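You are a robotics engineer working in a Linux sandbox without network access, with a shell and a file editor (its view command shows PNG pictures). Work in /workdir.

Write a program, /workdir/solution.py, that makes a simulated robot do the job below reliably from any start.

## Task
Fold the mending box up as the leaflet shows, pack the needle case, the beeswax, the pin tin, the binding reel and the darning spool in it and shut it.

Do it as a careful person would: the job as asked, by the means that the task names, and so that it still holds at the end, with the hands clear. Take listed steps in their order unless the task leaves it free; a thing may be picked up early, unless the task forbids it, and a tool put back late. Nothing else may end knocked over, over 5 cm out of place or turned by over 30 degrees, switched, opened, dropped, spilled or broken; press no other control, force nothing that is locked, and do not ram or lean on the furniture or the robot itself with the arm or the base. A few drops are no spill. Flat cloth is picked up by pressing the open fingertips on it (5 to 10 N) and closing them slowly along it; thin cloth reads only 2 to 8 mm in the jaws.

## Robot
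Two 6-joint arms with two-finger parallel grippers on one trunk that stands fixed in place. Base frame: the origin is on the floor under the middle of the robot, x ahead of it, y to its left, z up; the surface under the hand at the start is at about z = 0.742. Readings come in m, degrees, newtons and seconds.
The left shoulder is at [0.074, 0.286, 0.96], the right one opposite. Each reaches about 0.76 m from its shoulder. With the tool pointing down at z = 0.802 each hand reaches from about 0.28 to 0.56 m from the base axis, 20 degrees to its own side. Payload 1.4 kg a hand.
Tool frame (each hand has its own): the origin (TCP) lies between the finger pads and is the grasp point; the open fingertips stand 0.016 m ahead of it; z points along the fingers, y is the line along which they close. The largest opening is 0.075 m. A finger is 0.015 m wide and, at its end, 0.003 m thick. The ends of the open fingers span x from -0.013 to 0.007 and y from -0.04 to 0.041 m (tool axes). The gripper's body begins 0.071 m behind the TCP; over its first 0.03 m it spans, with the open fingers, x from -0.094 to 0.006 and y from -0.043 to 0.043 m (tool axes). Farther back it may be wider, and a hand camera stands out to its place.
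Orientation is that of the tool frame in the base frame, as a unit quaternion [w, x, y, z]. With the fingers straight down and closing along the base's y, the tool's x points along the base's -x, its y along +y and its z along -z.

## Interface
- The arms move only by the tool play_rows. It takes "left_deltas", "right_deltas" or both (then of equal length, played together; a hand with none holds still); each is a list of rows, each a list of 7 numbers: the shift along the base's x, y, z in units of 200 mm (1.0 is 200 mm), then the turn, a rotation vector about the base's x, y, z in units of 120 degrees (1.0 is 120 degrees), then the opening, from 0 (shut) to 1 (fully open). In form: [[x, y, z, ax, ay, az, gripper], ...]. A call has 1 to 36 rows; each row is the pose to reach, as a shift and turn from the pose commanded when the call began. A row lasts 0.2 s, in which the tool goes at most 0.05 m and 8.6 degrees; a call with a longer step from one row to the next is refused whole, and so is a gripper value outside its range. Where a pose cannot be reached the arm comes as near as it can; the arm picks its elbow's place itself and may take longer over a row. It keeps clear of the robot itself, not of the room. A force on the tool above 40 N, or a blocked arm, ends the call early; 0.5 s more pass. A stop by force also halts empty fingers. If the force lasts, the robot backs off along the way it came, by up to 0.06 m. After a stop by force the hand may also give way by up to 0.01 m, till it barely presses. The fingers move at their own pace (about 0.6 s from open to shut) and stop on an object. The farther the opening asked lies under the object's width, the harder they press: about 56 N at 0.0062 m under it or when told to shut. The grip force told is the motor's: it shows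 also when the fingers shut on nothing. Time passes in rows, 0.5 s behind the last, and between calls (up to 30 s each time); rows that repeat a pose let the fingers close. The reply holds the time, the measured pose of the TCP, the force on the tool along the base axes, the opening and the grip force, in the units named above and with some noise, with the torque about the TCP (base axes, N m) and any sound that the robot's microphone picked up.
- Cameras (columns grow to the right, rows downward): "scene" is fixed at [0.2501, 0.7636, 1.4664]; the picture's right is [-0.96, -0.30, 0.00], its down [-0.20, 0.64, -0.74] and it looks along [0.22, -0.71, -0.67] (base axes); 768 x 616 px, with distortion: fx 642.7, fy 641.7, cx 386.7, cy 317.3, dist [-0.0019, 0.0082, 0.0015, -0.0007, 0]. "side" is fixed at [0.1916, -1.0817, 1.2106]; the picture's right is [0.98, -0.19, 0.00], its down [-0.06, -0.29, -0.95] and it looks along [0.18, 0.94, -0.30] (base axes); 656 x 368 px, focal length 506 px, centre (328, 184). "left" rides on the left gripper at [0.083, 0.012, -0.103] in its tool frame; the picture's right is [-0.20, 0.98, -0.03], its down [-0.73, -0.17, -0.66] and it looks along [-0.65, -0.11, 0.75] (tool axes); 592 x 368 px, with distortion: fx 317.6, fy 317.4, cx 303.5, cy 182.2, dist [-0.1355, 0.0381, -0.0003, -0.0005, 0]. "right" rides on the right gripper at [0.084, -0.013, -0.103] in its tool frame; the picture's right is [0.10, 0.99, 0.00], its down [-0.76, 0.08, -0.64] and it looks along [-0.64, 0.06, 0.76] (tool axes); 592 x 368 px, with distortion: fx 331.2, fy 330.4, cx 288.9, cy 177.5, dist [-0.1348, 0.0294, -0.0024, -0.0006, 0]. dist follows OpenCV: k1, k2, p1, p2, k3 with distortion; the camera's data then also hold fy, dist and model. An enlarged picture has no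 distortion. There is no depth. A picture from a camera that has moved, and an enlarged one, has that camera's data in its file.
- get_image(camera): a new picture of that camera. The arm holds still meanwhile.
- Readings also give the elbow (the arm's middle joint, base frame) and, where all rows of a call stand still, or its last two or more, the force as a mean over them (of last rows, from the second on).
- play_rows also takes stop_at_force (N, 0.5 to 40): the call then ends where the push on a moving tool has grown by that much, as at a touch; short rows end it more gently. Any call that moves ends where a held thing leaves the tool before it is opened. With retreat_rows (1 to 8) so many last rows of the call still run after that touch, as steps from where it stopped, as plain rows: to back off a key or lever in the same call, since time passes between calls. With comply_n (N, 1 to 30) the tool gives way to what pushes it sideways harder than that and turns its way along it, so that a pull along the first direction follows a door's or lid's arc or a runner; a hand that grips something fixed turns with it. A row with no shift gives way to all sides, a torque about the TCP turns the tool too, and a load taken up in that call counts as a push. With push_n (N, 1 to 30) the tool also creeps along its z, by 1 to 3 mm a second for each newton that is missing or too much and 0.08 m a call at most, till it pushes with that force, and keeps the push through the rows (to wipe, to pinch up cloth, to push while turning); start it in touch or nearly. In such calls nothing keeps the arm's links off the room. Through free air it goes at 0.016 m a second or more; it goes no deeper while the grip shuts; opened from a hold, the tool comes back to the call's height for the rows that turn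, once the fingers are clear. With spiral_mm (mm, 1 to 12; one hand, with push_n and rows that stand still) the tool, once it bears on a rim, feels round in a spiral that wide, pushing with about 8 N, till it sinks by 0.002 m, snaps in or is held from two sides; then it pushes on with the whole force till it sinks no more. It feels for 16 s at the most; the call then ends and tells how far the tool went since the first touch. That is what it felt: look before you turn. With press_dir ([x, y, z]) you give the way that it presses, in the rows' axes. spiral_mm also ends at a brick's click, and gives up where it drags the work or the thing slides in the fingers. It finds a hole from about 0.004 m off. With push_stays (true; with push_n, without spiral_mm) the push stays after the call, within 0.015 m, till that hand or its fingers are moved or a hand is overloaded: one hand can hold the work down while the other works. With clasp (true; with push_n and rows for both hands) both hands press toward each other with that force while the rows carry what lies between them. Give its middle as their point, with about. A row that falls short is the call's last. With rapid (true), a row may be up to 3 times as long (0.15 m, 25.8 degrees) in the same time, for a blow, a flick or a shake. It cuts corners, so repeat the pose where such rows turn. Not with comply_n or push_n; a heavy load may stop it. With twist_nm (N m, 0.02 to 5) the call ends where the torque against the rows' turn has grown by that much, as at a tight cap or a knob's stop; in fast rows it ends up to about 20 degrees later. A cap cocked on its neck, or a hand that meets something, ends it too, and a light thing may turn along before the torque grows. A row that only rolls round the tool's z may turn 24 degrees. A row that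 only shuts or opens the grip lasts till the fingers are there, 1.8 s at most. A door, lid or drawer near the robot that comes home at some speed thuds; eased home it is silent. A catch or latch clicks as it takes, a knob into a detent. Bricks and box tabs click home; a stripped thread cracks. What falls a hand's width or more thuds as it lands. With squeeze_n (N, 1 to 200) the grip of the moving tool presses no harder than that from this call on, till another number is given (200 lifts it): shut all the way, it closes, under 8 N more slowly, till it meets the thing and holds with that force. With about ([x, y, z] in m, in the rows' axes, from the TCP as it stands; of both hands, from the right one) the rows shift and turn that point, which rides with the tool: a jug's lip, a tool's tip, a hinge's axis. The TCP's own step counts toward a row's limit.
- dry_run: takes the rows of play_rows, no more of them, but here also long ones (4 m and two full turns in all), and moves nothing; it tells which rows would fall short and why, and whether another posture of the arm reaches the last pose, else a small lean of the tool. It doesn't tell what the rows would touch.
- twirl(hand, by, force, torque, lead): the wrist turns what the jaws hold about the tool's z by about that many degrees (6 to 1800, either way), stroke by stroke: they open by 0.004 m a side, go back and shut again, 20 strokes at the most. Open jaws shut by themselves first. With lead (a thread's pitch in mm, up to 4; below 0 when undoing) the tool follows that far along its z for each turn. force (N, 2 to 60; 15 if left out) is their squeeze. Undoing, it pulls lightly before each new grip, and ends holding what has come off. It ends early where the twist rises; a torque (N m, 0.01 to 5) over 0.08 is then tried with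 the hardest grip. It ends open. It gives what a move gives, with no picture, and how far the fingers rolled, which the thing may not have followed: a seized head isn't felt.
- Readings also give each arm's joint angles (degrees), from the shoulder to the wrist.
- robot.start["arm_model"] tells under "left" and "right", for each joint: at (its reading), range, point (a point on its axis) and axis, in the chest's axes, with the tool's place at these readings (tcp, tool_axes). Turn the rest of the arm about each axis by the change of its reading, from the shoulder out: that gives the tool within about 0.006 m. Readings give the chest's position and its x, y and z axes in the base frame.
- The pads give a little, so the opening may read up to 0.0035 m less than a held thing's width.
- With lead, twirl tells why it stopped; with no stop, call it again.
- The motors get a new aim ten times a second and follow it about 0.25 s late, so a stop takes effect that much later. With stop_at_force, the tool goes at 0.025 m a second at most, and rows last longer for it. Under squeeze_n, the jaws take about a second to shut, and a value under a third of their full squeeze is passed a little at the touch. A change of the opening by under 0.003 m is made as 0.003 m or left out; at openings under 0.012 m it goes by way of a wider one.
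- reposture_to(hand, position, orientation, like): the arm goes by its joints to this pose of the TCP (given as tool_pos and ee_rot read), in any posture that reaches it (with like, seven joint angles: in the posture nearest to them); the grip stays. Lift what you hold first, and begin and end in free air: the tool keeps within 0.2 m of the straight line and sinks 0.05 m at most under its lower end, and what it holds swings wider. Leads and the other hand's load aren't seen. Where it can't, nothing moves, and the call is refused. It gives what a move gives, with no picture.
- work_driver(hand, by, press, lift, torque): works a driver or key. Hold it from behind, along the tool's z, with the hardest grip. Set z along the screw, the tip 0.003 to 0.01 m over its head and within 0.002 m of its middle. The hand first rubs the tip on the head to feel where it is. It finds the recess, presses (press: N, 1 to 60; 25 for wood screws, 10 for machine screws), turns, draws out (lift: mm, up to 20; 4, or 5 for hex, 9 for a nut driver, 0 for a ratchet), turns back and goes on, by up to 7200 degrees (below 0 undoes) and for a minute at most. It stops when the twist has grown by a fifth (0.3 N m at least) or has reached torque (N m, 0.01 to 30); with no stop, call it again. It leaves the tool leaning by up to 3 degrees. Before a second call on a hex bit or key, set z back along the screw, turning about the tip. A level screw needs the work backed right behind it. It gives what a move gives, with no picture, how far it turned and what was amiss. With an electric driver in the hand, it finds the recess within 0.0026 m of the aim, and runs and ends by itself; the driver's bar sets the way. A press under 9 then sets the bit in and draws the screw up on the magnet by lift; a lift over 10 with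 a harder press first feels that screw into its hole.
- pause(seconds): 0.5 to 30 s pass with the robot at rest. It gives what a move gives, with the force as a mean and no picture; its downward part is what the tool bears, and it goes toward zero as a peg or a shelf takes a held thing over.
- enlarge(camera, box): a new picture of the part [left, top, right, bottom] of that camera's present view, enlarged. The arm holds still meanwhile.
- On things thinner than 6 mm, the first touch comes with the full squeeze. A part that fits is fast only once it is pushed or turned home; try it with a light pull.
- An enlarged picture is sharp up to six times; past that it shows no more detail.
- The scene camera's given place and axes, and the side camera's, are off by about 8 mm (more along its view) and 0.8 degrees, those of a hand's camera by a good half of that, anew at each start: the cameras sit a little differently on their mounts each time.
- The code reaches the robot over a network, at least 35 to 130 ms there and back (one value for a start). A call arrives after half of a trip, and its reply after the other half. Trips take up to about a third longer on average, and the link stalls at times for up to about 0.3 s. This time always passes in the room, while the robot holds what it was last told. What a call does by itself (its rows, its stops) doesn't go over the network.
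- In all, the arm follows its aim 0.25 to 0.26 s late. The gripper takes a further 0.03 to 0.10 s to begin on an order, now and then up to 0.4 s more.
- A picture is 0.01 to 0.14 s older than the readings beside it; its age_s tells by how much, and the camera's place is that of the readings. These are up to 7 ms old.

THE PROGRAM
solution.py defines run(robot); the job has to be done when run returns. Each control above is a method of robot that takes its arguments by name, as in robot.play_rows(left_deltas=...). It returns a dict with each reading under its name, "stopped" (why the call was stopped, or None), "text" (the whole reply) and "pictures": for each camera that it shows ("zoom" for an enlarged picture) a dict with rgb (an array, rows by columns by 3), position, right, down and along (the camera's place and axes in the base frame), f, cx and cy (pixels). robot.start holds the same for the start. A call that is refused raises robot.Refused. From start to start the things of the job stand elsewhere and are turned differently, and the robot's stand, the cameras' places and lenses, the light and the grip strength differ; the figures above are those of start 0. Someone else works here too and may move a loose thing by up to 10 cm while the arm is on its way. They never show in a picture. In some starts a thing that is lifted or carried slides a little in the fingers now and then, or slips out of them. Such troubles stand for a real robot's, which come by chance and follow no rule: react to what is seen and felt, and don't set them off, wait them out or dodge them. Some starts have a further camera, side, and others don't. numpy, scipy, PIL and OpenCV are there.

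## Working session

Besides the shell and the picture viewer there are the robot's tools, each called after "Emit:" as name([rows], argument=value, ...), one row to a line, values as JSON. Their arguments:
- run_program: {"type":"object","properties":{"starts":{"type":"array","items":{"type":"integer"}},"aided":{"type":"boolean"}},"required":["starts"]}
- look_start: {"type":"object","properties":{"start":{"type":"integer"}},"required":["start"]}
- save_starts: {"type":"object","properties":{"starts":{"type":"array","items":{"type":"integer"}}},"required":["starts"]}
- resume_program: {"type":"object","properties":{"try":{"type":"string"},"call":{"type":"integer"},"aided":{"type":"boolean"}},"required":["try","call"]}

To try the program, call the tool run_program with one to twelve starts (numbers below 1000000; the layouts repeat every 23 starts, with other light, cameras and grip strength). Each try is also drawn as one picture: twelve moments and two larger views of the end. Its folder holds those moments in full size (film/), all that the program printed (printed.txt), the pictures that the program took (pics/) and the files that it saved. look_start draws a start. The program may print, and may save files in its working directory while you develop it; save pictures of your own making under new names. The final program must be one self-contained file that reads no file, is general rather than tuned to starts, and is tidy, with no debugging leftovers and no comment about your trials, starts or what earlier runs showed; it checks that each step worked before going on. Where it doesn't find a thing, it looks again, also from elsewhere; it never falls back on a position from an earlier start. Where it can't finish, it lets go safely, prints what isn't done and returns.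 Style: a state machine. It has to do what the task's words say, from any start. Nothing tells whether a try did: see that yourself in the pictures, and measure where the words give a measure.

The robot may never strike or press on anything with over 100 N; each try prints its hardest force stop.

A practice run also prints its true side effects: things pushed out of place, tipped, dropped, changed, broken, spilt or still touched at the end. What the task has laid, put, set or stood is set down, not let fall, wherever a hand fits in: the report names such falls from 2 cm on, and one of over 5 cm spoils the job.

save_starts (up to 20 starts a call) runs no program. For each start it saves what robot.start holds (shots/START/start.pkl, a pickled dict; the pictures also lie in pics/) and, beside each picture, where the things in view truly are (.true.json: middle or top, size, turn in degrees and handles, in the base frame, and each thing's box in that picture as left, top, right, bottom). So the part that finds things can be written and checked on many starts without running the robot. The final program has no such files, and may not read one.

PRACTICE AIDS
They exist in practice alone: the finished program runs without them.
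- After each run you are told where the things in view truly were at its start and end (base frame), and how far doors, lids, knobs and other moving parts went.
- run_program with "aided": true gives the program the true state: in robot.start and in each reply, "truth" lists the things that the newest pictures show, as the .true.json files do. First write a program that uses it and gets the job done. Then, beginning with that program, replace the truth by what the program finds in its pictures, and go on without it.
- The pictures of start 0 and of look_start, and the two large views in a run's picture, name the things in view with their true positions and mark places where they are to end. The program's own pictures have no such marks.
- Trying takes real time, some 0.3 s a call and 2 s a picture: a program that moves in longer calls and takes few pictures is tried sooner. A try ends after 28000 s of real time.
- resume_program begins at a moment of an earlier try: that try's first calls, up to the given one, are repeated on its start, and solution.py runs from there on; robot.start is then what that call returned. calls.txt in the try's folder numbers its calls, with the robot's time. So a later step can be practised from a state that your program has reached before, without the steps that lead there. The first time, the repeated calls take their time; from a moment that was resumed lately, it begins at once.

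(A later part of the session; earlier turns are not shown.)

```bash
cd /workdir; cat src/base.py src/arm.py
```

```text
"""Folds the mending box from its flat blank, packs the five sewing things in it and shuts it.

The blank serves as the target on which the cameras and both arms are calibrated. From then on a model of the carton,
rigid panels on creases, is fitted to the pictures after every action, and the state machine in `Job` reads from it
which of the leaflet's steps is due. Each step is planned for whichever hand and grip suit it best; where none does,
the carton is first slid to a better place.
"""
import itertools
import math
import re
from collections import Counter, namedtuple
from contextlib import suppress
from functools import cached_property

import numpy as np
import cv2
from scipy import ndimage
from scipy.optimize import least_squares
from scipy.spatial.distance import cdist
from scipy.spatial.transform import Rotation as Rot

DEG = math.pi / 180
MM = 0.001
UP = np.array([0.0, 0.0, 1.0])


def vec(*a):
    return np.array(a, float)


def unit(v):
    v = np.asarray(v, float)
    return v / np.linalg.norm(v)


def rot(v):
    """Rotation matrix of a rotation vector."""
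    return cv2.Rodrigues(np.asarray(v, float))[0]


def rotvec(R):
    return Rot.from_matrix(R).as_rotvec()


def pose(R=None, p=(0, 0, 0)):
    T = np.eye(4)
    if R is not None:
        T[:3, :3] = R
    T[:3, 3] = p
    return T


def inv(T):
    return pose(T[:3, :3].T, -T[:3, :3].T @ T[:3, 3])


def apply(T, P):
    return np.asarray(P, float) @ T[:3, :3].T + T[:3, 3]


def turn_about(point, axis, angle):
    R = rot(np.asarray(axis, float) * angle)
    return pose(R, point - R @ point)


def blend(A, B, t):
    return pose(rot(rotvec(B[:3, :3] @ A[:3, :3].T) * t) @ A[:3, :3], A[:3, 3] + t * (B[:3, 3] - A[:3, 3]))


def apart(A, B):
    """Distance and angle between two poses."""
    return np.linalg.norm(A[:3, 3] - B[:3, 3]), np.linalg.norm(rotvec(B[:3, :3] @ A[:3, :3].T))


def shifted(T, d):
    T = T.copy()
    T[..., :3, 3] += d
    return T


def backed(T, distance):
    return shifted(T, -distance * T[:3, 2])


def aimed(z, x):
    """Tool orientation with the fingers along z and the camera side as near to x as can be."""
    z, x = unit(z), np.asarray(x, float)
    x = unit(x - z * (z @ x))
    return np.column_stack([x, np.cross(z, x), z])


def level_axes(yaw):
    c, s = np.cos(yaw), np.sin(yaw)
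    return np.stack([c, s, 0 * c], -1), np.stack([-s, c, 0 * c], -1)


def heading(T):
    return math.atan2(T[1, 0], T[0, 0])


def wrap(angle):
    return (angle + math.pi) % (2 * math.pi) - math.pi


class Stuck(Exception):
    """A step cannot be carried out as things stand."""


class Jammed(Stuck):
    """The card does not give way to the hand."""


class Cramped(Stuck):
    """There is no place on the bench where the hands can do a step."""


# ---------------------------------------------------------------------------------------------
# The arms
# ---------------------------------------------------------------------------------------------

OPEN = 0.075
TIP = vec(0, 0, 0.016)
JOINTS = [0, 1, 3, 4, 5, 6]
LINKS, FINGERS, PADS = 16, 50, 36  # how many balls cover the arm's links, the fingers, and their front halves
FRICTION = vec(0.13, 0.22, 0.22, 0.15, 0.15, 0.18) * DEG
STIFFNESS = vec(80, 80, 80, 10, 10, 10)
MOST_LEAN = vec(10, 10, 10, 19, 22, 22) * DEG  # a joint that is sent much farther than it can go counts as blocked
GIVE = 0.45 * MM  # how far the fingertips yield to each newton without the readings showing it
# What calibration finds: joint zeros, mount tilt, mount shift, camera turn, camera shift, wrist give.
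ERROR_USUAL = np.r_[vec(0, 0.9, 0, 0, 0, 0, 0, -0.9) * DEG, np.zeros(9), 0.5 * DEG]
ERROR_SPREAD = np.r_[vec(1.2, 1.2, 0.8, 3.5, 2.5, 3, 0.3, 0.4) * DEG, [0.01] * 3, [0.4 * DEG] * 3, [0.005] * 3, 0.15 * DEG]
LEVERS = np.array([(0, 0, 0.29, 0.24, 0, 0), (0.44, 0, 0, 0, -0.19, 0.03), np.zeros(6)])  # of the joints on a tool straight ahead


def tip_at(R, tip):
    """Tool pose with the point between the fingertips at `tip`."""
    return pose(R, np.asarray(tip, float) - R @ TIP)


def slanted(out, angle):
    """Direction at this angle from the vertical toward `out`."""
    return out * np.sin(angle)[..., None] + UP * np.cos(angle)[..., None]


class Arm:
    """One arm: its joints, the errors of its readings, and what it was last told. Takes arrays of postures."""

    def __init__(self, side, start):
        model, chest = start['arm_model'][side], np.array(start['chest position'])
        at, p = np.array(model['at'])[JOINTS] * DEG, np.array(model['point'])[JOINTS] + chest
        self.side, self.mirror = side, -np.sign(model['axis'][0][2])
        self.low, self.high = (np.array(model['range'])[JOINTS] + (1.5, -1.5)).T * DEG
        self.low[[2, 4]], self.high[4] = (27 * DEG, 12 * DEG), 168 * DEG
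        self.base, out = vec(*p[0, :2], p[1, 2]), level_axes(-self.mirror * at[0])[0]
        self.lengths = np.linalg.norm([p[1] - self.base, p[2] - p[1], p[3] - p[2], np.cross(p[4] - p[3], model['axis'][JOINTS[4]])], axis=1)
        self.crank = at[1] + at[2] - math.atan2((p[3] - p[2]) @ out, (p[3] - p[2])[2])
        self.hand = np.zeros(3)
        self.hand = apply(inv(self.chain(at)[0]), model['tcp'] + chest)
        self.errors = ERROR_USUAL.copy()
        self.read(start)
        self.mount = inv(self.reading) @ View(start['pictures'][side]).T
        self.shape = self.hand_shape()
        self.gap = min(self.width, OPEN)
        self.restart()

    def read(self, reply):
        if self.side + '_tool_pos' in reply:
            w, x, y, z = reply[self.side + '_ee_rot']
            self.reading = pose(Rot.from_quat([x, y, z, w]).as_matrix(), reply[self.side + '_tool_pos'])
            self.q = self.inverse(self.reading)
            self.width = reply[self.side + '_grip_width']

    def restart(self):
        """Take the present reading as what was last commanded."""
        self.command, self.goal = self.reading.copy(), self.q.copy()
        self.slip, self.bias, self.push = np.zeros(6), np.zeros(3), np.zeros(3)

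    def chain(self, q):
        """Tool pose, and a point and the axis of each joint, of the ideal arm."""
        q, m = np.moveaxis(q, -1, 0), self.mirror
        out, across = level_axes(-m * q[0])
        pitch = q[1] + q[2] + q[3]
        ahead, over = slanted(out, pitch), slanted(out, pitch - math.pi / 2)
        links = [0 * out, out, slanted(out, q[1]), slanted(out, q[1] + q[2] - self.crank), ahead, 0 * out]
        points = self.base + np.cumsum(np.stack(links, -2) * np.r_[0, self.lengths, 0][:, None], -2)
        z = ahead * np.sin(q[4])[..., None] - m * across * np.cos(q[4])[..., None]
        x = m * np.cross(z, over) * np.sin(q[5])[..., None] - over * np.cos(q[5])[..., None]
        T = np.zeros(z.shape[:-1] + (4, 4)) + np.eye(4)
        T[..., :3, :3] = np.stack([x, np.cross(z, x), z], -1)
        T[..., :3, 3] = points[..., 5, :] + T[..., :3, :3] @ self.hand
        return T, points, np.stack([0 * out - m * UP, across, across, across, m * over, -m * z], -2)

    def inverse(self, T):
        """The ideal arm's joints for a tool pose; the elbow comes out straight where it is too far."""
        x, z, m = T[..., :3, 0], T[..., :3, 2], self.mirror
        wrist = T[..., :3, 3] - T[..., :3, :3] @ self.hand - self.base
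        yaw = np.arctan2(wrist[..., 1], wrist[..., 0])
        out, across = level_axes(yaw)
        pitch = np.arctan2((z * out).sum(-1), z[..., 2]) % (2 * math.pi)
        over = slanted(out, pitch - math.pi / 2)
        shoulder, upper, fore, last = self.lengths
        r, h = (wrist * out).sum(-1) - shoulder - last * np.sin(pitch), wrist[..., 2] - last * np.cos(pitch)
        elbow = np.arccos(np.clip((r * r + h * h - upper ** 2 - fore ** 2) / (2 * upper * fore), -1, 1))
        rise = np.arctan2(r, h) - np.arctan2(fore * np.sin(elbow), upper + fore * np.cos(elbow))
        return np.stack([-m * yaw, rise, elbow + self.crank, pitch - rise - elbow - self.crank,
                         np.arccos(np.clip(-m * (z * across).sum(-1), -1, 1)),
                         np.arctan2(m * (x * np.cross(z, over)).sum(-1), -(x * over).sum(-1))], -1)

    def faults(self, q, errors=None):
        """By how much the real joints differ from their readings, and the real mount from the ideal one."""
        e = self.errors if errors is None else errors
        pitch, load = q[..., 1:4].sum(-1), np.zeros(q.shape)
        load[..., 3], load[..., 4] = 1.3 * np.sin(pitch), -0.55 * np.cos(q[..., 4]) * np.cos(pitch)
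        return (e[:6] + e[17] * load + 0.08 * DEG * np.tanh(load / 0.05),
                shifted(turn_about(self.base - 0.04 * UP, vec(e[6], e[7], 0), 1), e[8:11]))

    def amends(self, q, errors=None):
        """The shift by which the arm makes up for its joints' zero errors, and the part of it that is left as the elbow straightens."""
        shift = LEVERS @ (self.errors if errors is None else errors)[:6] * (1, self.mirror, 1)
        rise, elbow = q[..., 1], q[..., 2] - self.crank
        needed = level_axes(-self.mirror * q[..., 0])[0] @ shift * (np.sin(rise) / self.lengths[2] + np.sin(rise + elbow) / self.lengths[1])
        part = np.clip(0.15 * np.sin(elbow - 0.075 * np.sign(needed)) / (np.abs(needed) + 1e-9), 0, 1)
        return shift * part[..., None], part

    def true_chain(self, q, errors=None):
        """The chain of the real arm, at joint readings q."""
        off, M = self.faults(q, errors)
        T, points, axes = self.chain(q + off)
        shift = self.amends(q + off, errors)[0]
        return M @ shifted(T, shift), apply(M, points + shift[..., None, :] * vec(0, 0, 0.5, 1, 1, 1)[:, None]), axes @ M[:3, :3].T

    def reach(self, T):
        """The joint readings at which the real tool has this pose."""
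        T = inv(self.faults(self.q)[1]) @ T
        q = self.inverse(T)
        for _ in range(3):
            q = self.inverse(shifted(T, -self.amends(q)[0]))
        return q - self.faults(q - self.faults(q)[0])[0]

    def spare(self, q):
        """How far the joints are from their limits."""
        return np.minimum(q - self.low, self.high - q).min(-1)

    def camera(self, q, errors=None):
        e = self.errors if errors is None else errors
        return self.true_chain(q, e)[0] @ self.mount @ pose(rot(e[11:14]), e[14:17])

    @property
    def T(self):
        return self.true_chain(self.q)[0]

    @property
    def aim(self):
        return self.true_chain(self.goal)[0]

    @property
    def tip(self):
        return apply(self.T, TIP)

    def lean(self, q, push):
        """How far each joint must be sent beyond q for the fingertips to push with this force."""
        T, points, axes = self.chain(q)
        tip = T[..., :3, :3] @ TIP + T[..., :3, 3]
        return (np.cross(axes, tip[..., None, :] - points) * push[..., None, :]).sum(-1) / STIFFNESS

    def hand_shape(self):
        """Balls that cover the shut hand: x, y, z and radius in the tool frame, and which way each goes as it opens."""
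        balls = []
        for back, radius, across in ((2, 2, (4, 0, -5)), (8, 2.5, (4, -3, -10)), (16, 3, (3, -6, -15)), (25, 4, (2, -9, -20)),
                                     (36, 6, (0, -13, -26)), (49, 9, (-3, -18, -33)), (63, 12, (-6, -25, -44)),
                                     (79, 14, (-8, -32, -56, -80))):
            balls += [(x, m * radius, 16 - back, radius, m) for x in across for m in (1, -1)]
        balls += [(x, y, -82, 13, 0) for x in (-6, -31, -57, -82) for y in (-31, 0, 31)]
        balls += [(-44, 0, z, 31, 0) for z in (-112, -140, -168)] + [(-80, 0, -103, 14, 0)]
        lens = self.mount[:3, 3] / MM - 12 * self.mount[:3, 2]
        balls += [(*(lens + t * (vec(-16, 0, -122) - lens)), 18 if t == 0 else 8, 0) for t in np.arange(0, 1, 0.17)]
        return np.array(balls) * (MM, MM, MM, MM, 0.5)

    def hand_balls(self, T, gap):
        local = self.shape[:, :3] + np.multiply.outer(gap, self.shape[:, 4:] * (0, 1, 0))
        P = local @ np.swapaxes(T[..., :3, :3], -1, -2) + T[..., None, :3, 3]
        return np.concatenate([P, 0 * P[..., :1] + self.shape[:, 3:4]], -1)

    def link_balls(self, q):
        _, p, axes = self.true_chain(q)
        p, axes = np.moveaxis(p, -2, 0), np.moveaxis(axes, -2, 0)
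        bulge = 0.05 * np.cross(p[3] - p[2], axes[2]) / self.lengths[2]
        links = [(p[j] + t * (p[j + 1] - p[j]), 0.048) for j in (1, 2) for t in np.linspace(0, 1, 6)]
        links += [(p[2] + t * (p[3] - p[2]) + (1 - t) * bulge, 0.04) for t in (0.25, 0.5)]
        links += [(p[4] + 0.06 * self.mirror * axes[4], 0.038), ((p[3] + p[4]) / 2 + 0.02 * self.mirror * axes[4], 0.04)]
        return np.stack([np.concatenate([P, 0 * P[..., :1] + radius], -1) for P, radius in links], -2)

    def balls(self, q, gap):
        """Balls that cover the whole arm in the base frame, the upper arm's first."""
        return np.concatenate([self.link_balls(q), self.hand_balls(self.true_chain(q)[0], gap)], -2)


class Rig:
    """Moves one or both arms along paths of joint readings."""

    def __init__(self, robot):
        self.robot = robot
        self.left, self.right = self.arms = [Arm(side, robot.start) for side in ('left', 'right')]
        self.clicks = 0
        self.slack = False  # whether the last call ended with the arms' push taken off
        self.source = None  # while an item is held: the arm, and the way by which it was picked up

    def other(self, arm):
        return self.right if arm is self.left else self.left

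    def take(self, reply):
        for arm in self.arms:
            arm.read(reply)
        self.clicks += sum(line.count('click') for line in reply['text'].splitlines() if 'heard' in line)
        return reply

    def play(self, tracks, speed=0.15, spin=35, **options):
        """tracks: for each arm equally many (joint readings, opening, push); speed in m/s, spin in degrees/s."""
        keys = {arm: np.array([np.r_[key] for key in [(arm.goal, arm.gap, arm.push)] + track]) for arm, track in tracks.items()}
        spans = []
        for arm, K in keys.items():
            P = [arm.chain(k[:6])[0] for k in K]
            halfway = [arm.chain(k[:6])[0] for k in (K[1:] + K[:-1]) / 2]
            steps = 2.1 * np.array([np.maximum(apart(a, m), apart(m, b)) for a, m, b in zip(P, halfway, P[1:])])
            change = np.abs(np.diff(K, axis=0))
            spans += [steps[:, 0] / speed, steps[:, 1] / DEG / spin, change[:, :6].max(1) / DEG / 45,
                      change[:, 6] / min(0.1, 2 * speed), change[:, 7:].max(1) / 12]
        clock = np.r_[0, np.cumsum(np.max(spans, 0) + 1e-6)]
        times = np.linspace(0, clock[-1], int(clock[-1] / 0.2) + 2)[1:]
        for part in np.array_split(times, (len(times) + 33) // 34):
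            self.send({arm: np.array([np.interp(part, clock, k) for k in K.T]).T for arm, K in keys.items()}, options)

    def send(self, steps, options, tries=3):
        """Play the steps. Card that parts from a finger ends the call and slackens both arms, which is no reason not to go on."""
        count = len(next(iter(steps.values())))
        if self.slack:
            steps = {arm: steps.get(arm, np.r_[arm.goal, arm.gap, arm.push][None]) for arm in self.arms}
            steps = {arm: np.pad(S, ((0, count + 2 - len(S)), (0, 0)), 'edge') for arm, S in steps.items()}
        sent, self.slack = {arm: self.rows(arm, S) for arm, S in steps.items()}, False
        deltas = {arm.side + '_deltas': [row for row, _ in rows] for arm, rows in sent.items()}
        reply = self.take(self.robot.play_rows(**deltas, **options))
        short = dict(re.findall(r'(left|right) hand out of reach\D*(\d+)', reply['text']))
        parted = re.search(r'row (\d+).*held thing', reply['stopped'] or '')
        if parted and not self.source:
            self.slack, done = True, int(parted[1])
            for arm in self.arms:
                arm.command = arm.reading.copy()
            if tries > 1:
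                self.send({arm: S[min(done, count - 1):count] for arm, S in steps.items()}, options, tries - (done >= count))
        elif reply['stopped']:
            for arm in self.arms:
                arm.restart()
            raise Stuck('the move was cut short: %s' % reply['stopped'])
        elif short:
            last = min(map(int, short.values())) - 1
            for arm, S in steps.items():
                arm.command, arm.goal, arm.gap, arm.push = sent[arm][last][1], S[last, :6], S[last, 6], S[last, 7:]
                if arm.side in short:
                    arm.restart()
            raise Stuck('the %s hand fell short' % min(short))

    @staticmethod
    def rows(arm, steps):
        """Rows for play_rows and their poses, leading each joint by the angle that friction and the push hold it back."""
        rows, first = [], arm.command
        for step in steps:
            arm.slip = np.clip(arm.slip + (step[:6] - arm.goal) / (0.2 * DEG), -1, 1)
            arm.goal, arm.gap, arm.push = step[:6], step[6], step[7:]
            lean = arm.lean(arm.goal, arm.push)
            T = shifted(arm.chain(arm.goal + arm.slip * FRICTION + lean / max(1, np.abs(lean / MOST_LEAN).max()))[0], arm.bias)
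            far, turn = apart(arm.command, T)
            arm.command = T = blend(arm.command, T, 1 / max(1, far / 0.049, turn / DEG / 8.5))
            row = np.r_[(T[:3, 3] - first[:3, 3]) / 0.2, rotvec(T[:3, :3] @ first[:3, :3].T) / DEG / 120, np.clip(arm.gap / OPEN, 0, 1)]
            rows.append((row.tolist(), T))
        return rows

    def trace(self, paths):
        """Joint tracks for straight moves through (tool pose, opening, push) stations."""
        paths = {arm: [(arm.aim, arm.gap, arm.push)] + list(path) for arm, path in paths.items()}
        tracks = {arm: [(arm.goal,)] for arm in paths}
        for i in range(1, len(next(iter(paths.values())))):
            far, turn = np.max([apart(path[i - 1][0], path[i][0]) for path in paths.values()], 0)
            count = int(max(far / 0.012, turn / DEG / 5)) + 1
            for arm, path in paths.items():
                (A, a, f), (B, b, g) = path[i - 1], path[i]
                for t in np.arange(1, count + 1) / count:
                    q = arm.reach(blend(A, B, t))
                    if arm.spare(q) < 0:
                        raise Stuck('the %s hand cannot reach' % arm.side)
                    tracks[arm].append((q, a + t * (b - a), f + t * (g - f)))
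        return {arm: track[1:] for arm, track in tracks.items()}

    def follow(self, paths, speed=0.1, **options):
        self.play(self.trace(paths), speed, **options)

    def move(self, arm, *poses, gap=None, push=np.zeros(3), speed=0.1, **options):
        self.follow({arm: [(T, arm.gap if gap is None else gap, push) for T in poses or [arm.aim]]}, speed, **options)

    def settle(self, *arms, within=0.7 * MM, free=None):
        """Nudge the hands until they stand where they were sent. `free` gives the directions in which a hand in touch can move."""
        axes = {arm: np.array((free or {}).get(arm, np.eye(3))) for arm in arms}
        for gain in (0.8, 0.7, 0.6, 0.6):
            off = {arm: axes[arm] @ (apply(arm.aim, TIP) - arm.tip) @ axes[arm] for arm in arms}
            off = {arm: d for arm, d in off.items() if np.linalg.norm(d) > within}
            if not off:
                return
            for arm, d in off.items():
                arm.bias = np.clip(arm.bias + gain * d, -0.015, 0.015)
            self.play({arm: [(arm.goal, arm.gap, arm.push)] for arm in off})
```

```bash
cd /workdir && cat src/job.py
```

```text
# ---------------------------------------------------------------------------------------------
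# The job, as a state machine. After every action the next state is read from what was seen.
# ---------------------------------------------------------------------------------------------

POSTURES = [dict(tilt=tilt, bearing=bearing, roll=roll, follow=follow) for tilt, step in ((0, 360), (20, 60), (40, 45))
            for bearing in range(0, 360, step) for roll in range(0, 360, 45) for follow in (0, 0.7)]
State = namedtuple('State', 'task due action tries')


class Job(Hands):
    def __init__(self, robot):
        super().__init__(robot)
        self.ready, self.upset = False, False
        self.squared, self.packed, self.bends, self.tries = set(), set(), {}, Counter()

    def states(self):
        """The states in the leaflet's order: the task, whether it is still due, its action, and how often that may run."""
        def open_tray(due):
            return lambda: not self.box.locked and due()

        return [State('clear the hands', lambda: self.upset, self.recover, 30),
                State('find the box', lambda: not self.ready, self.prepare, 3),
                State('raise the side walls', open_tray(self.low_sides), self.raise_side, 16),
                State('fold in the ears', self.open_ears, self.fold_ear, 14),
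                State('raise the front wall', open_tray(lambda: self.under(14, ['front'])), lambda: self.rock('front', [65], 0), 5),
                State('square the side walls', open_tray(lambda: set(SIDES) - self.squared), self.square_side, 14),
                State('lock the front wall', lambda: not self.box.locked, self.roll_front, 6),
                State('press the tabs home', lambda: self.clicks < 2 and self.tries['press the tabs home'] < 4, self.seat_tabs, 4),
                State('raise the back wall', lambda: self.under(22, ['back']), self.raise_back, 5),
                State('fold the wings and the flap', self.open_edges, self.fold_edge, 18),
                State('pack the items', lambda: len(self.packed) < len(KINDS), self.pack, 20),
                State('spread the side walls', lambda: self.tries['spread the side walls'] < 4 and self.tight_sides(), self.spread_side, 4),
                State('shut the lid', lambda: not self.box.shut, self.shut, 6)]

    def run(self):
        """Go from state to state till nothing is due, or a state has had its tries or runs into the same trouble again and again."""
        troubles = Counter()
        while state := next((state for state in self.states() if state.due()), None):
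            if self.tries[state.task] == state.tries or max(troubles.values(), default=0) > 6:
                break
            if self.ready and not self.tries[state.task]: save(self, state.task.split()[0] + '_' + state.task.split()[2])  #D
            self.tries[state.task] += 1
            try:
                state.action()
                self.setbacks *= state.action == self.recover
            except Exception as trouble:
                log('STUCK', state.task, trouble if isinstance(trouble, Stuck) else __import__('traceback').format_exc()); save(self, 'stuck%d' % SPY.n)  #D
                troubles[state.task, str(trouble)] += 1
                self.upset, self.setbacks = True, self.setbacks + 1
        with suppress(Stuck, self.robot.Refused):
            self.let_go()
        final(self)  #D
        if state:
            print('Not done: %s.' % ', '.join(state.task for state in self.states()[1:] if state.due()))
            print(*('Trouble in trying to %s: %s.' % pair for pair in troubles), sep='\n')
        else:
            print('The box is folded, packed and shut.')

    def under(self, angle, creases):
        return [name for name in creases if self.box[name] < angle]

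    def low_sides(self):
        """The side walls that are yet to be raised; one that has just sprung back a little too far gets one more go."""
        return [side for side in SIDES if len(self.under(50, ears_of(side))) == 2
                and self.box[side] < (83 if side in self.worked and self.tries[side] < 3 else 70)]

    def open_ears(self):
        """The ears that are neither folded in nor held by the wall behind them."""
        return [ear for ear in self.under(80, EARS)
                if self.under(40, ['front' if ear.startswith('ear') else 'back']) and ear in self.box.loose]

    def open_edges(self):
        """The wings and the flap, if not yet bent far enough; after many goes a little less has to do.

        While it is tucked in, the flap must give way sooner than the lid; yet it has to keep the spring that holds the lid shut.
        """
        less = 10 * (self.tries['fold the wings and the flap'] > 10)
        return self.under(82 - less, WINGS) + self.under(55 - less, ['flap'])

    def tight_sides(self):
        """The side walls that lean in so far that a wing might land on them."""
        return [side for side, wing in zip(SIDES, WINGS)
                if self.box[side] > np.interp(self.box[wing], (84, 90), (89.6, 91)) and not self.box.shut]

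    def overbend(self, ear, usual=153):
        """How far to bend an ear: farther than last time, if it then sprang back a little too far."""
        short, most = 89 - self.box[ear], usual + max(20 - 7 * self.setbacks, 0)
        return np.clip(self.bends.get(ear, 0) + min(short, 10), usual, most) if short < 22 else usual

    def bend(self, steps):
        before, plan = self.box, self.work(steps)
        crease = plan.step.worked[0]
        self.bends[crease] = plan.option.get('angle', 0)
        self.tries[crease] += 1
        if self.box[crease] < min(before[crease] + 5, 60):
            raise Stuck('the crease %s has not bent' % crease)

    def recover(self):
        self.let_go()
        if self.ready:
            self.survey(*self.worked)
        self.upset = False

    def prepare(self):
        self.find_blank()
        self.map_ground([self.fixed_shot(min(self.fixed))])
        shots = [shot for arm in self.arms for shot in self.calibrate(arm)]
        for y in (0.35, 0.1, -0.1):
            shots += self.view_from(vec(0.42, y, self.table), 0.42)
        self.park(*self.arms)
        self.refind_blank()
        self.map_ground(shots + [self.fixed_shot(min(self.fixed))])
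        self.seek_items(KINDS)
        self.ground.mark_board(self.items.values())
        show_ground(self, shots)  #D
        self.ready = True

    def raise_side(self):
        """A flat side wall gives no hold; so one of its ears is lifted first, and the wall swung up by that in two goes."""
        steps = []
        for side in self.low_sides():
            ears = ears_of(side)
            if self.box[side] < 25 and len(self.under(18, ears)) == 2:
                near = [(x, y) for x, y in FLOOR if x * hand_of(side) >= 0 or self.setbacks > 2]  # The blank pivots on a far pin.
                steps += [Step(ear_lift, choices(ear=[ear], flip=FLIPS, misses=[self.tries[ear]]), [ear], pin=(20, near)) for ear in ears]
            else:
                ear = max(ears, key=self.box.angles.get)
                angle, backward, dwell = (85, 0, 0) if self.box[side] < 25 else (152, 12, 10)
                options = choices(ear=[ear], twist=(0, 12, 24, 36), skew=range(-50, 71, 15), flip=FLIPS, angle=[angle], backward=[backward])
                steps.append(Step(side_fold, options, [side, ear], dwell))
        self.bend(steps)

    def fold_ear(self):
        self.bend([Step(ear_fold, [dict(posture, ear=ear, angle=self.overbend(ear)) for posture in POSTURES],
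                        [ear], 8, (12, FLOOR))
                   for ear in self.open_ears()])
        self.squared.clear()

    def rock(self, crease, angles, dwell):
        options = choices(crease=[crease], side=SIDES, along=(40, 28), skew=(0, 10, 20, 30, 38, 42, 46), flip=FLIPS, angle=angles)
        self.bend([Step(rocking, options, [crease], dwell)])

    def raise_back(self):
        self.rock('back', (90, 84, 78), 10)

    def square_side(self):
        steps = [carry_step([side], [], [95], worked=[side], dwell=5) for side in SIDES if side not in self.squared]
        self.squared.update(self.work(steps).step.worked)

    def roll_front(self):
        """The narrow top cannot be told from the inner wall by sight, but it is always the first to bend."""
        curl = self.box['top'] + self.box['inner']
        top = min(0.9 * curl, 56)
        self.box = self.box.bent(top=top, inner=curl - top)
        self.squared, self.clicks = set(), 0
        options = choices(x=(-30, 0, 30), skew=(-40, -20, 0, 20, 40), flip=FLIPS, tilt=(20, 30, 40))
        try:
            self.work([Step(rolling, options, ['front', 'inner'], pin=(25, list(itertools.product((-50, -25, 0, 25, 50), (10, 35)))))])
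        except Cramped:
            self.raise_back()  # With its lid off the table the carton needs less room.
        except Stuck:
            self.box = self.box.bent(top=min(self.box['top'], 45))
            raise

    def seat_tabs(self):
        x, force = [(0, 22), (50, 26), (-50, 26), (0, 30)][self.tries['press the tabs home'] - 1]
        self.work([Step(seating, choices(x=[x], force=[force], skew=(-20, 0, 20), roll=range(0, 360, 30)), ['front'])])

    def fold_edge(self):
        """Wings take two goes, as the wrist cannot turn far enough for one. If a wall has pushed one out again, the first may do."""
        def step(panel, angle, dwell):
            sinks = [22 * (panel == 'flap')] if self.packed else (0, 20, 40) if panel == 'flap' else (0, 25)
            return Step(edge_fold, choices(panel=[panel], along=(-40, 40), skew=range(-60, 61, 15), flip=FLIPS, twist=(0, 18, 35),
                                           sink=sinks, angle=[angle]), [panel] + ['back'] * (panel == 'flap'), dwell)

        steps = []
        for panel in self.open_edges():
            if panel == 'flap':
                steps.append(step(panel, 108, 15))
            elif self.box[panel] < 30 or self.packed and self.bends.get(panel) == 150:
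                steps.append(step(panel, 100, 0))
            else:
                steps.append(step(panel, 150, 10 if self.tries[panel] < 2 else 25))
        self.bend(steps)

    def pack(self):
        """Pack the item that is hardest to reach; after the last one, see that all lie where the lid can shut over them."""
        self.worked, left = (), [name for name in KINDS if name not in self.packed]
        found = set(left) - set(self.seek_items(left)) or set(left) & set(self.items)  # The lid may hide one that was seen before.
        if not found:
            raise Stuck('the %s is nowhere to be seen' % left[0])
        found = sorted(found, key=lambda name: -min(np.linalg.norm(self.items[name].T[:3, 3] - arm.base) for arm in self.arms))
        name = found[self.setbacks // 3 % len(found)]  # Where one item keeps giving trouble, a neighbour may be in the way.
        try:
            self.transfer(name)
        except Cramped:
            if not stowed(self.box, self.items[name]):
                raise
        self.packed.add(name)
        if len(self.packed) == len(KINDS):
            unseen = self.spot_items(KINDS, self.view_from(self.box.at(0, 0), 0.26))
            if unseen:
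                self.seek_items(unseen)
            self.packed = {name for name, item in self.items.items() if stowed(self.box, item)}
            self.survey()

    def spread_side(self):
        self.work([carry_step(self.tight_sides(), [])])

    def shut(self):
        def team_at(*terms):
            if self.box not in stocks:
                stocks[self.box] = [Repertoire(self.box, step) for step in steps]
            return self.duet(stocks[self.box][0], stocks[self.box][1:], *terms)

        stocks, skews = {}, range(-45, 46, 15)
        steps = [Step(lid_push, choices(x=(-30, 0, 30), tilt=(30, 40, 52), bearing=range(120, 241, 20), roll=(-30, 0, 30, 150, 180, 210))),
                 Step(steadying, choices(depth=(8, 10, 13), skew=skews, flip=FLIPS)),
                 Step(tucking, choices(x=(-25, 0, 25), skew=skews, flip=FLIPS, spring=[0 if self.box.limp else 1.3]))]
        push, hold, tuck = self.arrange(team_at)
        self.worked = ('back', 'lid', 'flap')
        self.lower_lid(push, hold)
        self.tuck_flap(push, tuck)
        self.survey(*self.worked)


def run(robot):
    robot = spy(robot)  #D
    Job(robot).run()
```

```bash
cd /workdir && cat src/hands.py
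```

```text
# ---------------------------------------------------------------------------------------------
# Carrying out the steps
# ---------------------------------------------------------------------------------------------

# worked: the creases that it bends. dwell: seconds to hold the bend. pin: the other hand's force, and where it may press.
Step = namedtuple('Step', 'script options worked dwell pin', defaults=((), 0, None))
FLIPS = (1, -1)
WIDTHS = dict(grip=(1, 13), press=(1, 28), nip=(24, 43))
FLOOR = list(itertools.product((-60, 0, 60), (-45, 0, 45)))
SLOTS = [(0, 2), (-46, -27), (46, -27), (-46, 31), (46, 31)]
SPARE_SLOTS = [(0, -27), (0, 31), (-46, 2), (46, 2)]


def carry_step(panels, route, angles=(0,), **more):
    return Step(carrying, choices(panel=panels, along=(-40, 0, 40), angle=angles, skew=(-45, -20, 0, 20, 45),
                                  flip=FLIPS, route=[route]), **more)


class Hands(Planner):
    def __init__(self, robot):
        super().__init__(robot)
        self.worked = ()

    def way(self, plan):
        return plan.step.script(self.box, **plan.option)[0]

    def arrange(self, team_at):
        """The plans that `team_at` gives, after sliding the carton to where it gives good ones if need be."""
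        for moves in range(7):
            team = team_at(np.eye(4), -1, 9)
            if worth(team) > (0.3 if moves == 0 else 0.15 - 0.15 * moves):
                return team
            plan = self.slide_plan(team_at, True) or not self.box.locked and self.slide_plan(team_at, False)
            if not plan:
                break
            self.perform(plan)
        if plan:
            raise Stuck('the box does not get to where the hands can work on it')
        if not team:
            raise Cramped('there is no room for the hands')
        return team

    def slide_plan(self, team_at, turning):
        """A plan for sliding the carton as far toward a better place as one hold allows, or None. It takes a grip to turn it."""
        def steps(route):
            if turning:
                return (carry_step(walls, route, [0] + [angle for angle in (50, 66) if any(box[wall] < angle for wall in walls)]),
                        Step(towing, choices(ear=ears, tilt=(0, -20, 20), flip=FLIPS, route=[route])))
            return Step(dragging, choices(spot=FLOOR[::2], tilt=(10, 35), bearing=range(0, 360, 90),
                                          roll=range(0, 360, 90), route=[route])),

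        box = self.box
        walls = [side for side in SIDES if box[side] > 25] + ['front'] * box.locked
        ears = [ear for ear in EARS if 18 < box[ear] < 50 and box[PANELS[ear]['parent']] < 6]
        route = self.better_place(team_at, turning) if walls or ears or not turning else []
        for least, length in itertools.product((0.3, -0.3), range(len(route), 0, -1)):
            for step in steps(route[:length]):
                plan = self.plan(Repertoire(box, step), least=least)
                if plan:
                    return plan

    def work(self, steps):
        """Do whichever of these steps comes easiest."""
        def team_at(*terms):
            if self.box not in stocks:
                stocks[self.box] = [Repertoire(self.box, step) for step in steps]
            return best_team([self.plan(stock, *terms)] for stock in stocks[self.box])

        stocks = {}
        plan, = self.arrange(team_at)
        self.perform(plan)
        return plan

    def approach(self, plan):
        """Bring the hand to its first station, and give its way for the carton as it is seen from there."""
        log('==', plan.step.script.__name__, plan.arm.side, *['%s=%s' % kv for kv in plan.option.items() if kv[0] not in ('route', 'item', 'others')], plan.merit)  #D
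        first = self.way(plan)[0]
        self.travel(plan.arm, plan.arm.reach(first.T), first.gap)
        self.glance(plan.arm)
        return self.way(plan)

    def go(self, arm, way, *phases, speed=0.06, **options):
        self.follow({arm: [(s.T, s.gap, s.push) for s in way if s.phase in phases]}, speed, **options)

    def bear(self, arm, stations, leeway=0.018):
        """Push through the stations, with as much force as it takes to keep up with them."""
        extra = 0
        for s in stations:
            usual, way = np.linalg.norm(s.push), unit(s.push)
            for _ in range(4):
                force = usual + np.clip(extra, -usual, 5)
                self.move(arm, shifted(s.T, GIVE * force * way), gap=s.gap, push=force * way, speed=0.04)
                lag = apply(arm.aim, TIP) - arm.tip
                extra = force - usual + 230 * lag @ way
                if lag @ way < 3 * MM or force == usual + 5:
                    break
            trace(self, arm, s)  #D
            if lag @ way > leeway or lag @ way > 3 * MM and np.linalg.norm(lag) > 0.018:
                raise Jammed('the card is jammed')

    def roll(self, arm, stations):
        """Roll the inner wall over. A front wall that is pressed inward swings the ears into its way; so halfway the hand draws back."""
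        curls, outward = np.array([s.box['top'] + s.box['inner'] for s in stations]), self.box.along(0, -1)
        half = np.searchsorted(curls, 75)
        self.bear(arm, stations[:half])
        usual = max((arm.tip - apply(arm.aim, TIP)) @ outward + 5 * MM, 0) if half else 0
        for draw in usual + vec(0, 1, 4) * MM:
            rest = [s._replace(T=shifted(s.T, outward * shift))
                    for s, shift in zip(stations, np.interp(curls, (117, 140), (draw, 0)))][max(half - 1, 0):]
            self.move(arm, rest[0].T, gap=rest[0].gap, push=rest[0].push / 2, speed=0.05)
            with suppress(Jammed):
                return self.bear(arm, rest, 0.012)
        raise Stuck('the inner wall does not get past the ears')

    def lock(self, arm, stations):
        """Work the pinched double wall shut over the floor, then drag it down until its tabs click. The other hand holds against it."""
        def strain(s):
            counter = pinning - 0.3 * s.push * (1, 1, 0)
            self.follow({arm: [(shifted(s.T, GIVE * s.push), s.gap, s.push)], other: [(other.aim, 0.0, counter)]})
            self.take(self.robot.pause(seconds=0.8))

        other = self.other(arm)
        pinning = other.push
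        for down in (2, -10, 12, -10, 12, 0):
            strain(stations[0]._replace(gap=0.0, push=self.box.along(0, -15, -down)))
            if arm.width < 0.011:
                break
        if not 0.006 < arm.width < 0.011:
            raise Stuck('the double wall does not close')
        for s in stations:
            if self.clicks < 2:
                strain(s)
                trace(self, arm, s)  #D
        strain(stations[0]._replace(push=np.zeros(3)))

    def perform(self, plan):
        """Carry out a plan for one hand, and see what has come of it."""
        arm, other, step = plan.arm, self.other(plan.arm), plan.step
        if not step.pin:
            self.park(other, clear_of=[plan.swept])
        else:
            self.park(arm, clear_of=[other.balls(other.reach(plan.pin), 0.0)])
            self.travel(other, other.reach(shifted(plan.pin, 0.04 * UP)), 0.0)
            self.move(other, shifted(plan.pin, 0.004 * UP), speed=0.05)
            self.move(other, push=-step.pin[0] * UP)
        way, self.worked = self.approach(plan), step.worked
        try:
            for phase in dict.fromkeys(s.phase for s in way[1:]):
                part = [s for s in way if s.phase == phase]
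                if phase in ('bend', 'raise') and part[0].push.any():
                    self.bear(arm, part)
                elif phase == 'roll':
                    self.roll(arm, part)
                elif phase == 'nip':
                    self.move(arm, gap=0.0, squeeze_n=6)
                    self.take(self.robot.pause(seconds=1))
                elif phase == 'tow':
                    self.move(arm, *[s.T for s in part], speed=0.06)
                elif phase == 'lock':
                    self.lock(arm, part)
                else:
                    self.go(arm, way, phase, speed=0.03 if phase in ('meet', 'grip', 'press') else 0.06,
                            squeeze_n=6 if step.script is towing and phase != 'leave' else 200)
                    if phase in ('grip', 'bend', 'lift', 'press'): trace(self, arm, part[-1])  #D
                if phase == 'near':
                    self.settle(arm)
                if phase == 'drag':
                    unloaded = arm.bias
                    self.settle(arm, within=3 * MM, free={arm: np.eye(3)[:2]})
                    arm.bias = unloaded
                if phase in WIDTHS and not WIDTHS[phase][0] < arm.width / MM < WIDTHS[phase][1]:
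                    raise Stuck('the fingers missed the card')
                if phase in ('bend', 'carry') and step.dwell:
                    self.take(self.robot.pause(seconds=step.dwell))
        finally:
            reached = min(reversed(part), key=lambda s: np.dot(apart(s.T, arm.T), (1, 0.1))).box
            self.adopt(reached if step.script in (carrying, towing, dragging) else reached.placed(self.box.T))
        if step.pin:
            self.park(arm)
            self.move(other)
            self.move(other, shifted(other.aim, 0.04 * UP))
        self.survey(*step.worked)

    def let_go(self):
        """Put back whatever is held, and take both hands away from the work; one that pins the carton goes last."""
        if self.source and self.source[0].width > 0.012:
            arm, way = self.source
            self.travel(arm, arm.reach(way[0].T))
            self.move(arm, way[2].T)
        self.source = None
        for arm in sorted(self.arms, key=lambda arm: (arm.width < MM, -arm.push[2])):
            if self.clearances(arm, arm.q[None], arm.width).min() < 0.03:
                play = 0.04 if 'inner' in self.worked else 0.016  # A wall that is half rolled follows the opening fingers.
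                gap = min(arm.width + play, OPEN) if arm.width > MM else 0.0
                with suppress(Stuck):
                    self.play({arm: [(arm.q, gap, np.zeros(3))]}, 0.05, squeeze_n=200)
                ways = [np.clip(arm.reach(shifted(backed(arm.T, back), (ahead, 0, up))), arm.low, arm.high)
                        for back, ahead, up in ((0.055, 0, 0), (0.035, 0, 0.025), (0, 0, 0.055), (0, 0.03, 0.055))]
                room = [np.minimum(self.clearances(arm, np.linspace(arm.q, q, 8), gap), 0.01).sum() for q in ways]
                self.play({arm: [(ways[np.argmax(room)], gap, np.zeros(3))]}, 0.07)
            self.park(arm)

    def transfer(self, name, looks=3):
        """Take an item from wherever it is and set it down in the carton. Where the hand finds it elsewhere, it plans again."""
        def pairs(box):
            grips = [range(0, 360, 15)] if item.round else [(0, 180), (90, 270)]
            for tilt, yaws in itertools.product((0, 15, -15, 30, -30, 42, -42), grips):
                pick = Repertoire(box, Step(picking, choices(item=[item], yaw=yaws, tilt=[tilt], play=(18, 10), others=[others()])))
                picks = list(filter(None, (self.plan(pick, arms=[arm]) for arm in self.arms)))
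                options = choices(item=[item], yaw=yaws[:1], tilt=[tilt], slot=slots, turn=range(0, 360, 30), others=[others()])
                yield from itertools.product(picks, [Repertoire(self.box, Step(stowing, options))] if picks else [])

        def team_at(M, least, enough):
            """For a new place the picks are planned as if the carton were gone, and it has to keep clear of them."""
            stays = np.allclose(M, np.eye(4))
            if (self.box, stays) not in stocks:
                stocks[self.box, stays] = list(pairs(self.box if stays else self.box.placed(shifted(self.box.T, (9, 0, 0)))))
            return best_team([pick, self.plan(stock, M, least, enough, [pick.arm])] for pick, stock in stocks[self.box, stays]
                             if pick.merit > least and (stays or panel_gaps(M @ self.box.stack, pick.swept).min() > 0.025))

        def others():
            return [other for other in self.items.values() if other.name != name]

        item, stocks, slots = self.items[name], {}, SLOTS + SPARE_SLOTS * (self.setbacks > 1)
        self.mind(but=name)
        pick, stow = self.arrange(team_at)
        arm, way = pick.arm, self.way(pick)
        log('== pack', name, arm.side, *['%s=%s' % kv for p in (pick, stow) for kv in p.option.items() if kv[0] not in ('item', 'others')], pick.merit, stow.merit)  #D
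        self.park(self.other(arm), clear_of=[pick.swept, stow.swept])
        self.travel(arm, arm.reach(way[0].T), way[0].gap)
        shot = self.hand_shot(arm)
        unseen = self.spot_items([name], [shot]) and self.spot_items([name], self.views_of(item.T[None, :3, 3], 0.11))
        self.mind(but=name)
        seen = self.items[name]
        turn = wrap(2 * (heading(seen.T) - heading(item.T))) / 2
        elsewhere = apart(seen.T, item.T)[0] > 0.012 or abs(turn) > 15 * DEG and not item.round
        if elsewhere and looks > 1:
            return self.transfer(name, looks - 1)
        if elsewhere or unseen and shot.covers(item.balls[:, :3], shot.T).mean() > 0.9:
            raise Stuck('the %s has been moved' % name)
        seen = seen.placed(pose(rot(UP * turn * (not item.round)) @ item.T[:3, :3], (*seen.T[:2, 3], item.T[2, 3])))
        way = picking(self.box, **{**pick.option, 'item': seen})[0]
        self.go(arm, way, 'near')
        self.settle(arm)
        self.go(arm, way, 'meet', speed=0.04)
        self.settle(arm, within=1.5 * MM)
        self.move(arm, gap=0.0, squeeze_n=14)
        self.take(self.robot.pause(seconds=1))
        log('  grip', arm.width / MM, seen.size / MM)  #D
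        if arm.width < 0.012:
            raise Stuck('the fingers missed the %s' % name)
        self.source = arm, way
        self.go(arm, way, 'lift')
        self.travel(arm, arm.reach(self.way(stow)[0].T), margin=0.02)
        self.glance()
        over, near, down, _ = self.way(stow)
        self.move(arm, over.T, near.T, speed=0.06)
        self.settle(arm)
        self.move(arm, shifted(down.T, -3 * MM * UP), speed=0.03)
        if arm.width < 0.012:
            raise Stuck('the %s has slipped out' % name)
        self.source = None
        self.move(arm, gap=arm.width + 9 * MM, speed=0.01)
        self.items[name] = item.placed(self.box.T @ pose(rot(UP * stow.option['turn'] * DEG), vec(*stow.option['slot'], 1.5) * MM))
        self.move(arm, over.T, speed=0.06, squeeze_n=200)
        self.mind()

    def lower_lid(self, push, hold):
        """One hand steadies the tray while the other brings the lid over until its wings are between the walls."""
        self.park(push.arm, clear_of=[hold.swept])
        steady = self.approach(hold)
        self.go(hold.arm, steady, 'near')
        self.settle(hold.arm)
        self.go(hold.arm, steady, 'meet', 'hold', speed=0.03)
        way = self.approach(push)
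        self.go(push.arm, way, 'near')
        self.settle(push.arm)
        self.bear(push.arm, [s for s in way if s.phase == 'raise'])
        try:
            self.bear(push.arm, [s for s in way if s.phase == 'lower'], 6 * MM)
            self.box = self.box.bent(back=82, lid=65) if self.box.limp else self.box.bent(back=90, lid=58)
        except Stuck:  # A wing that lands on a wall stops the lid, which is then eased open again.
            self.go(push.arm, way[::-1], 'raise', 'near')
            self.box = self.box.bent(back=48, lid=max(self.box['lid'], 16))
            raise
        finally:
            self.go(hold.arm, steady, 'leave', speed=0.03)

    def tuck_flap(self, push, tuck):
        """The second hand takes over the lid, and tucks the flap in while the first stands behind the carton."""
        one, two = push.arm, tuck.arm
        result = find_carton(self.box, self.views_of(self.box.outline(), 0.02) + [self.hand_shot(two)], 0.016, 6, ['lid'])
        check_box(self, result, [], self.box, 'lowered', [])  #D
        if share(result.found)[0] > 50 and share(result.found)[1] > 0.5:
            self.adopt(self.box.placed(result.box.T))
        two.bias = np.zeros(3)
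        way, behind = self.approach(tuck), self.way(push)
        self.go(two, way, 'near')
        self.settle(two)
        self.go(two, way, 'hold', speed=0.03)
        self.go(one, behind, 'round')
        self.settle(one)
        brace, = (s.T for s in behind if s.phase == 'brace')
        self.move(one, brace, speed=0.03)
        back, unloaded = self.box.along(0, 1), (one.bias, two.bias)
        for s in way:
            if s.phase == 'free':
                one.bias, two.bias = unloaded
            if s.phase in ('tuck', 'free', 'shut', 'press'):
                counter = -back * max(s.push @ back, 0)
                self.follow({two: [(shifted(s.T, GIVE * s.push), s.gap, s.push)],
                             one: [(shifted(brace, GIVE * counter), 0.0, counter)]}, 0.03)
                if s.phase == 'tuck':
                    self.settle(one, two, within=1.5 * MM, free={one: [back], two: [back, UP]})
                trace(self, two, s)  #D
                if s.phase == 'shut' and (apply(two.aim, TIP) - two.tip) @ UP > 6 * MM:
                    raise Stuck('the lid has got away')
        self.take(self.robot.pause(seconds=8))
        self.go(one, behind, 'leave')
        self.go(two, way, 'ease', 'leave')
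        self.box = self.box.bent(back=88, lid=93, flap=86)
```

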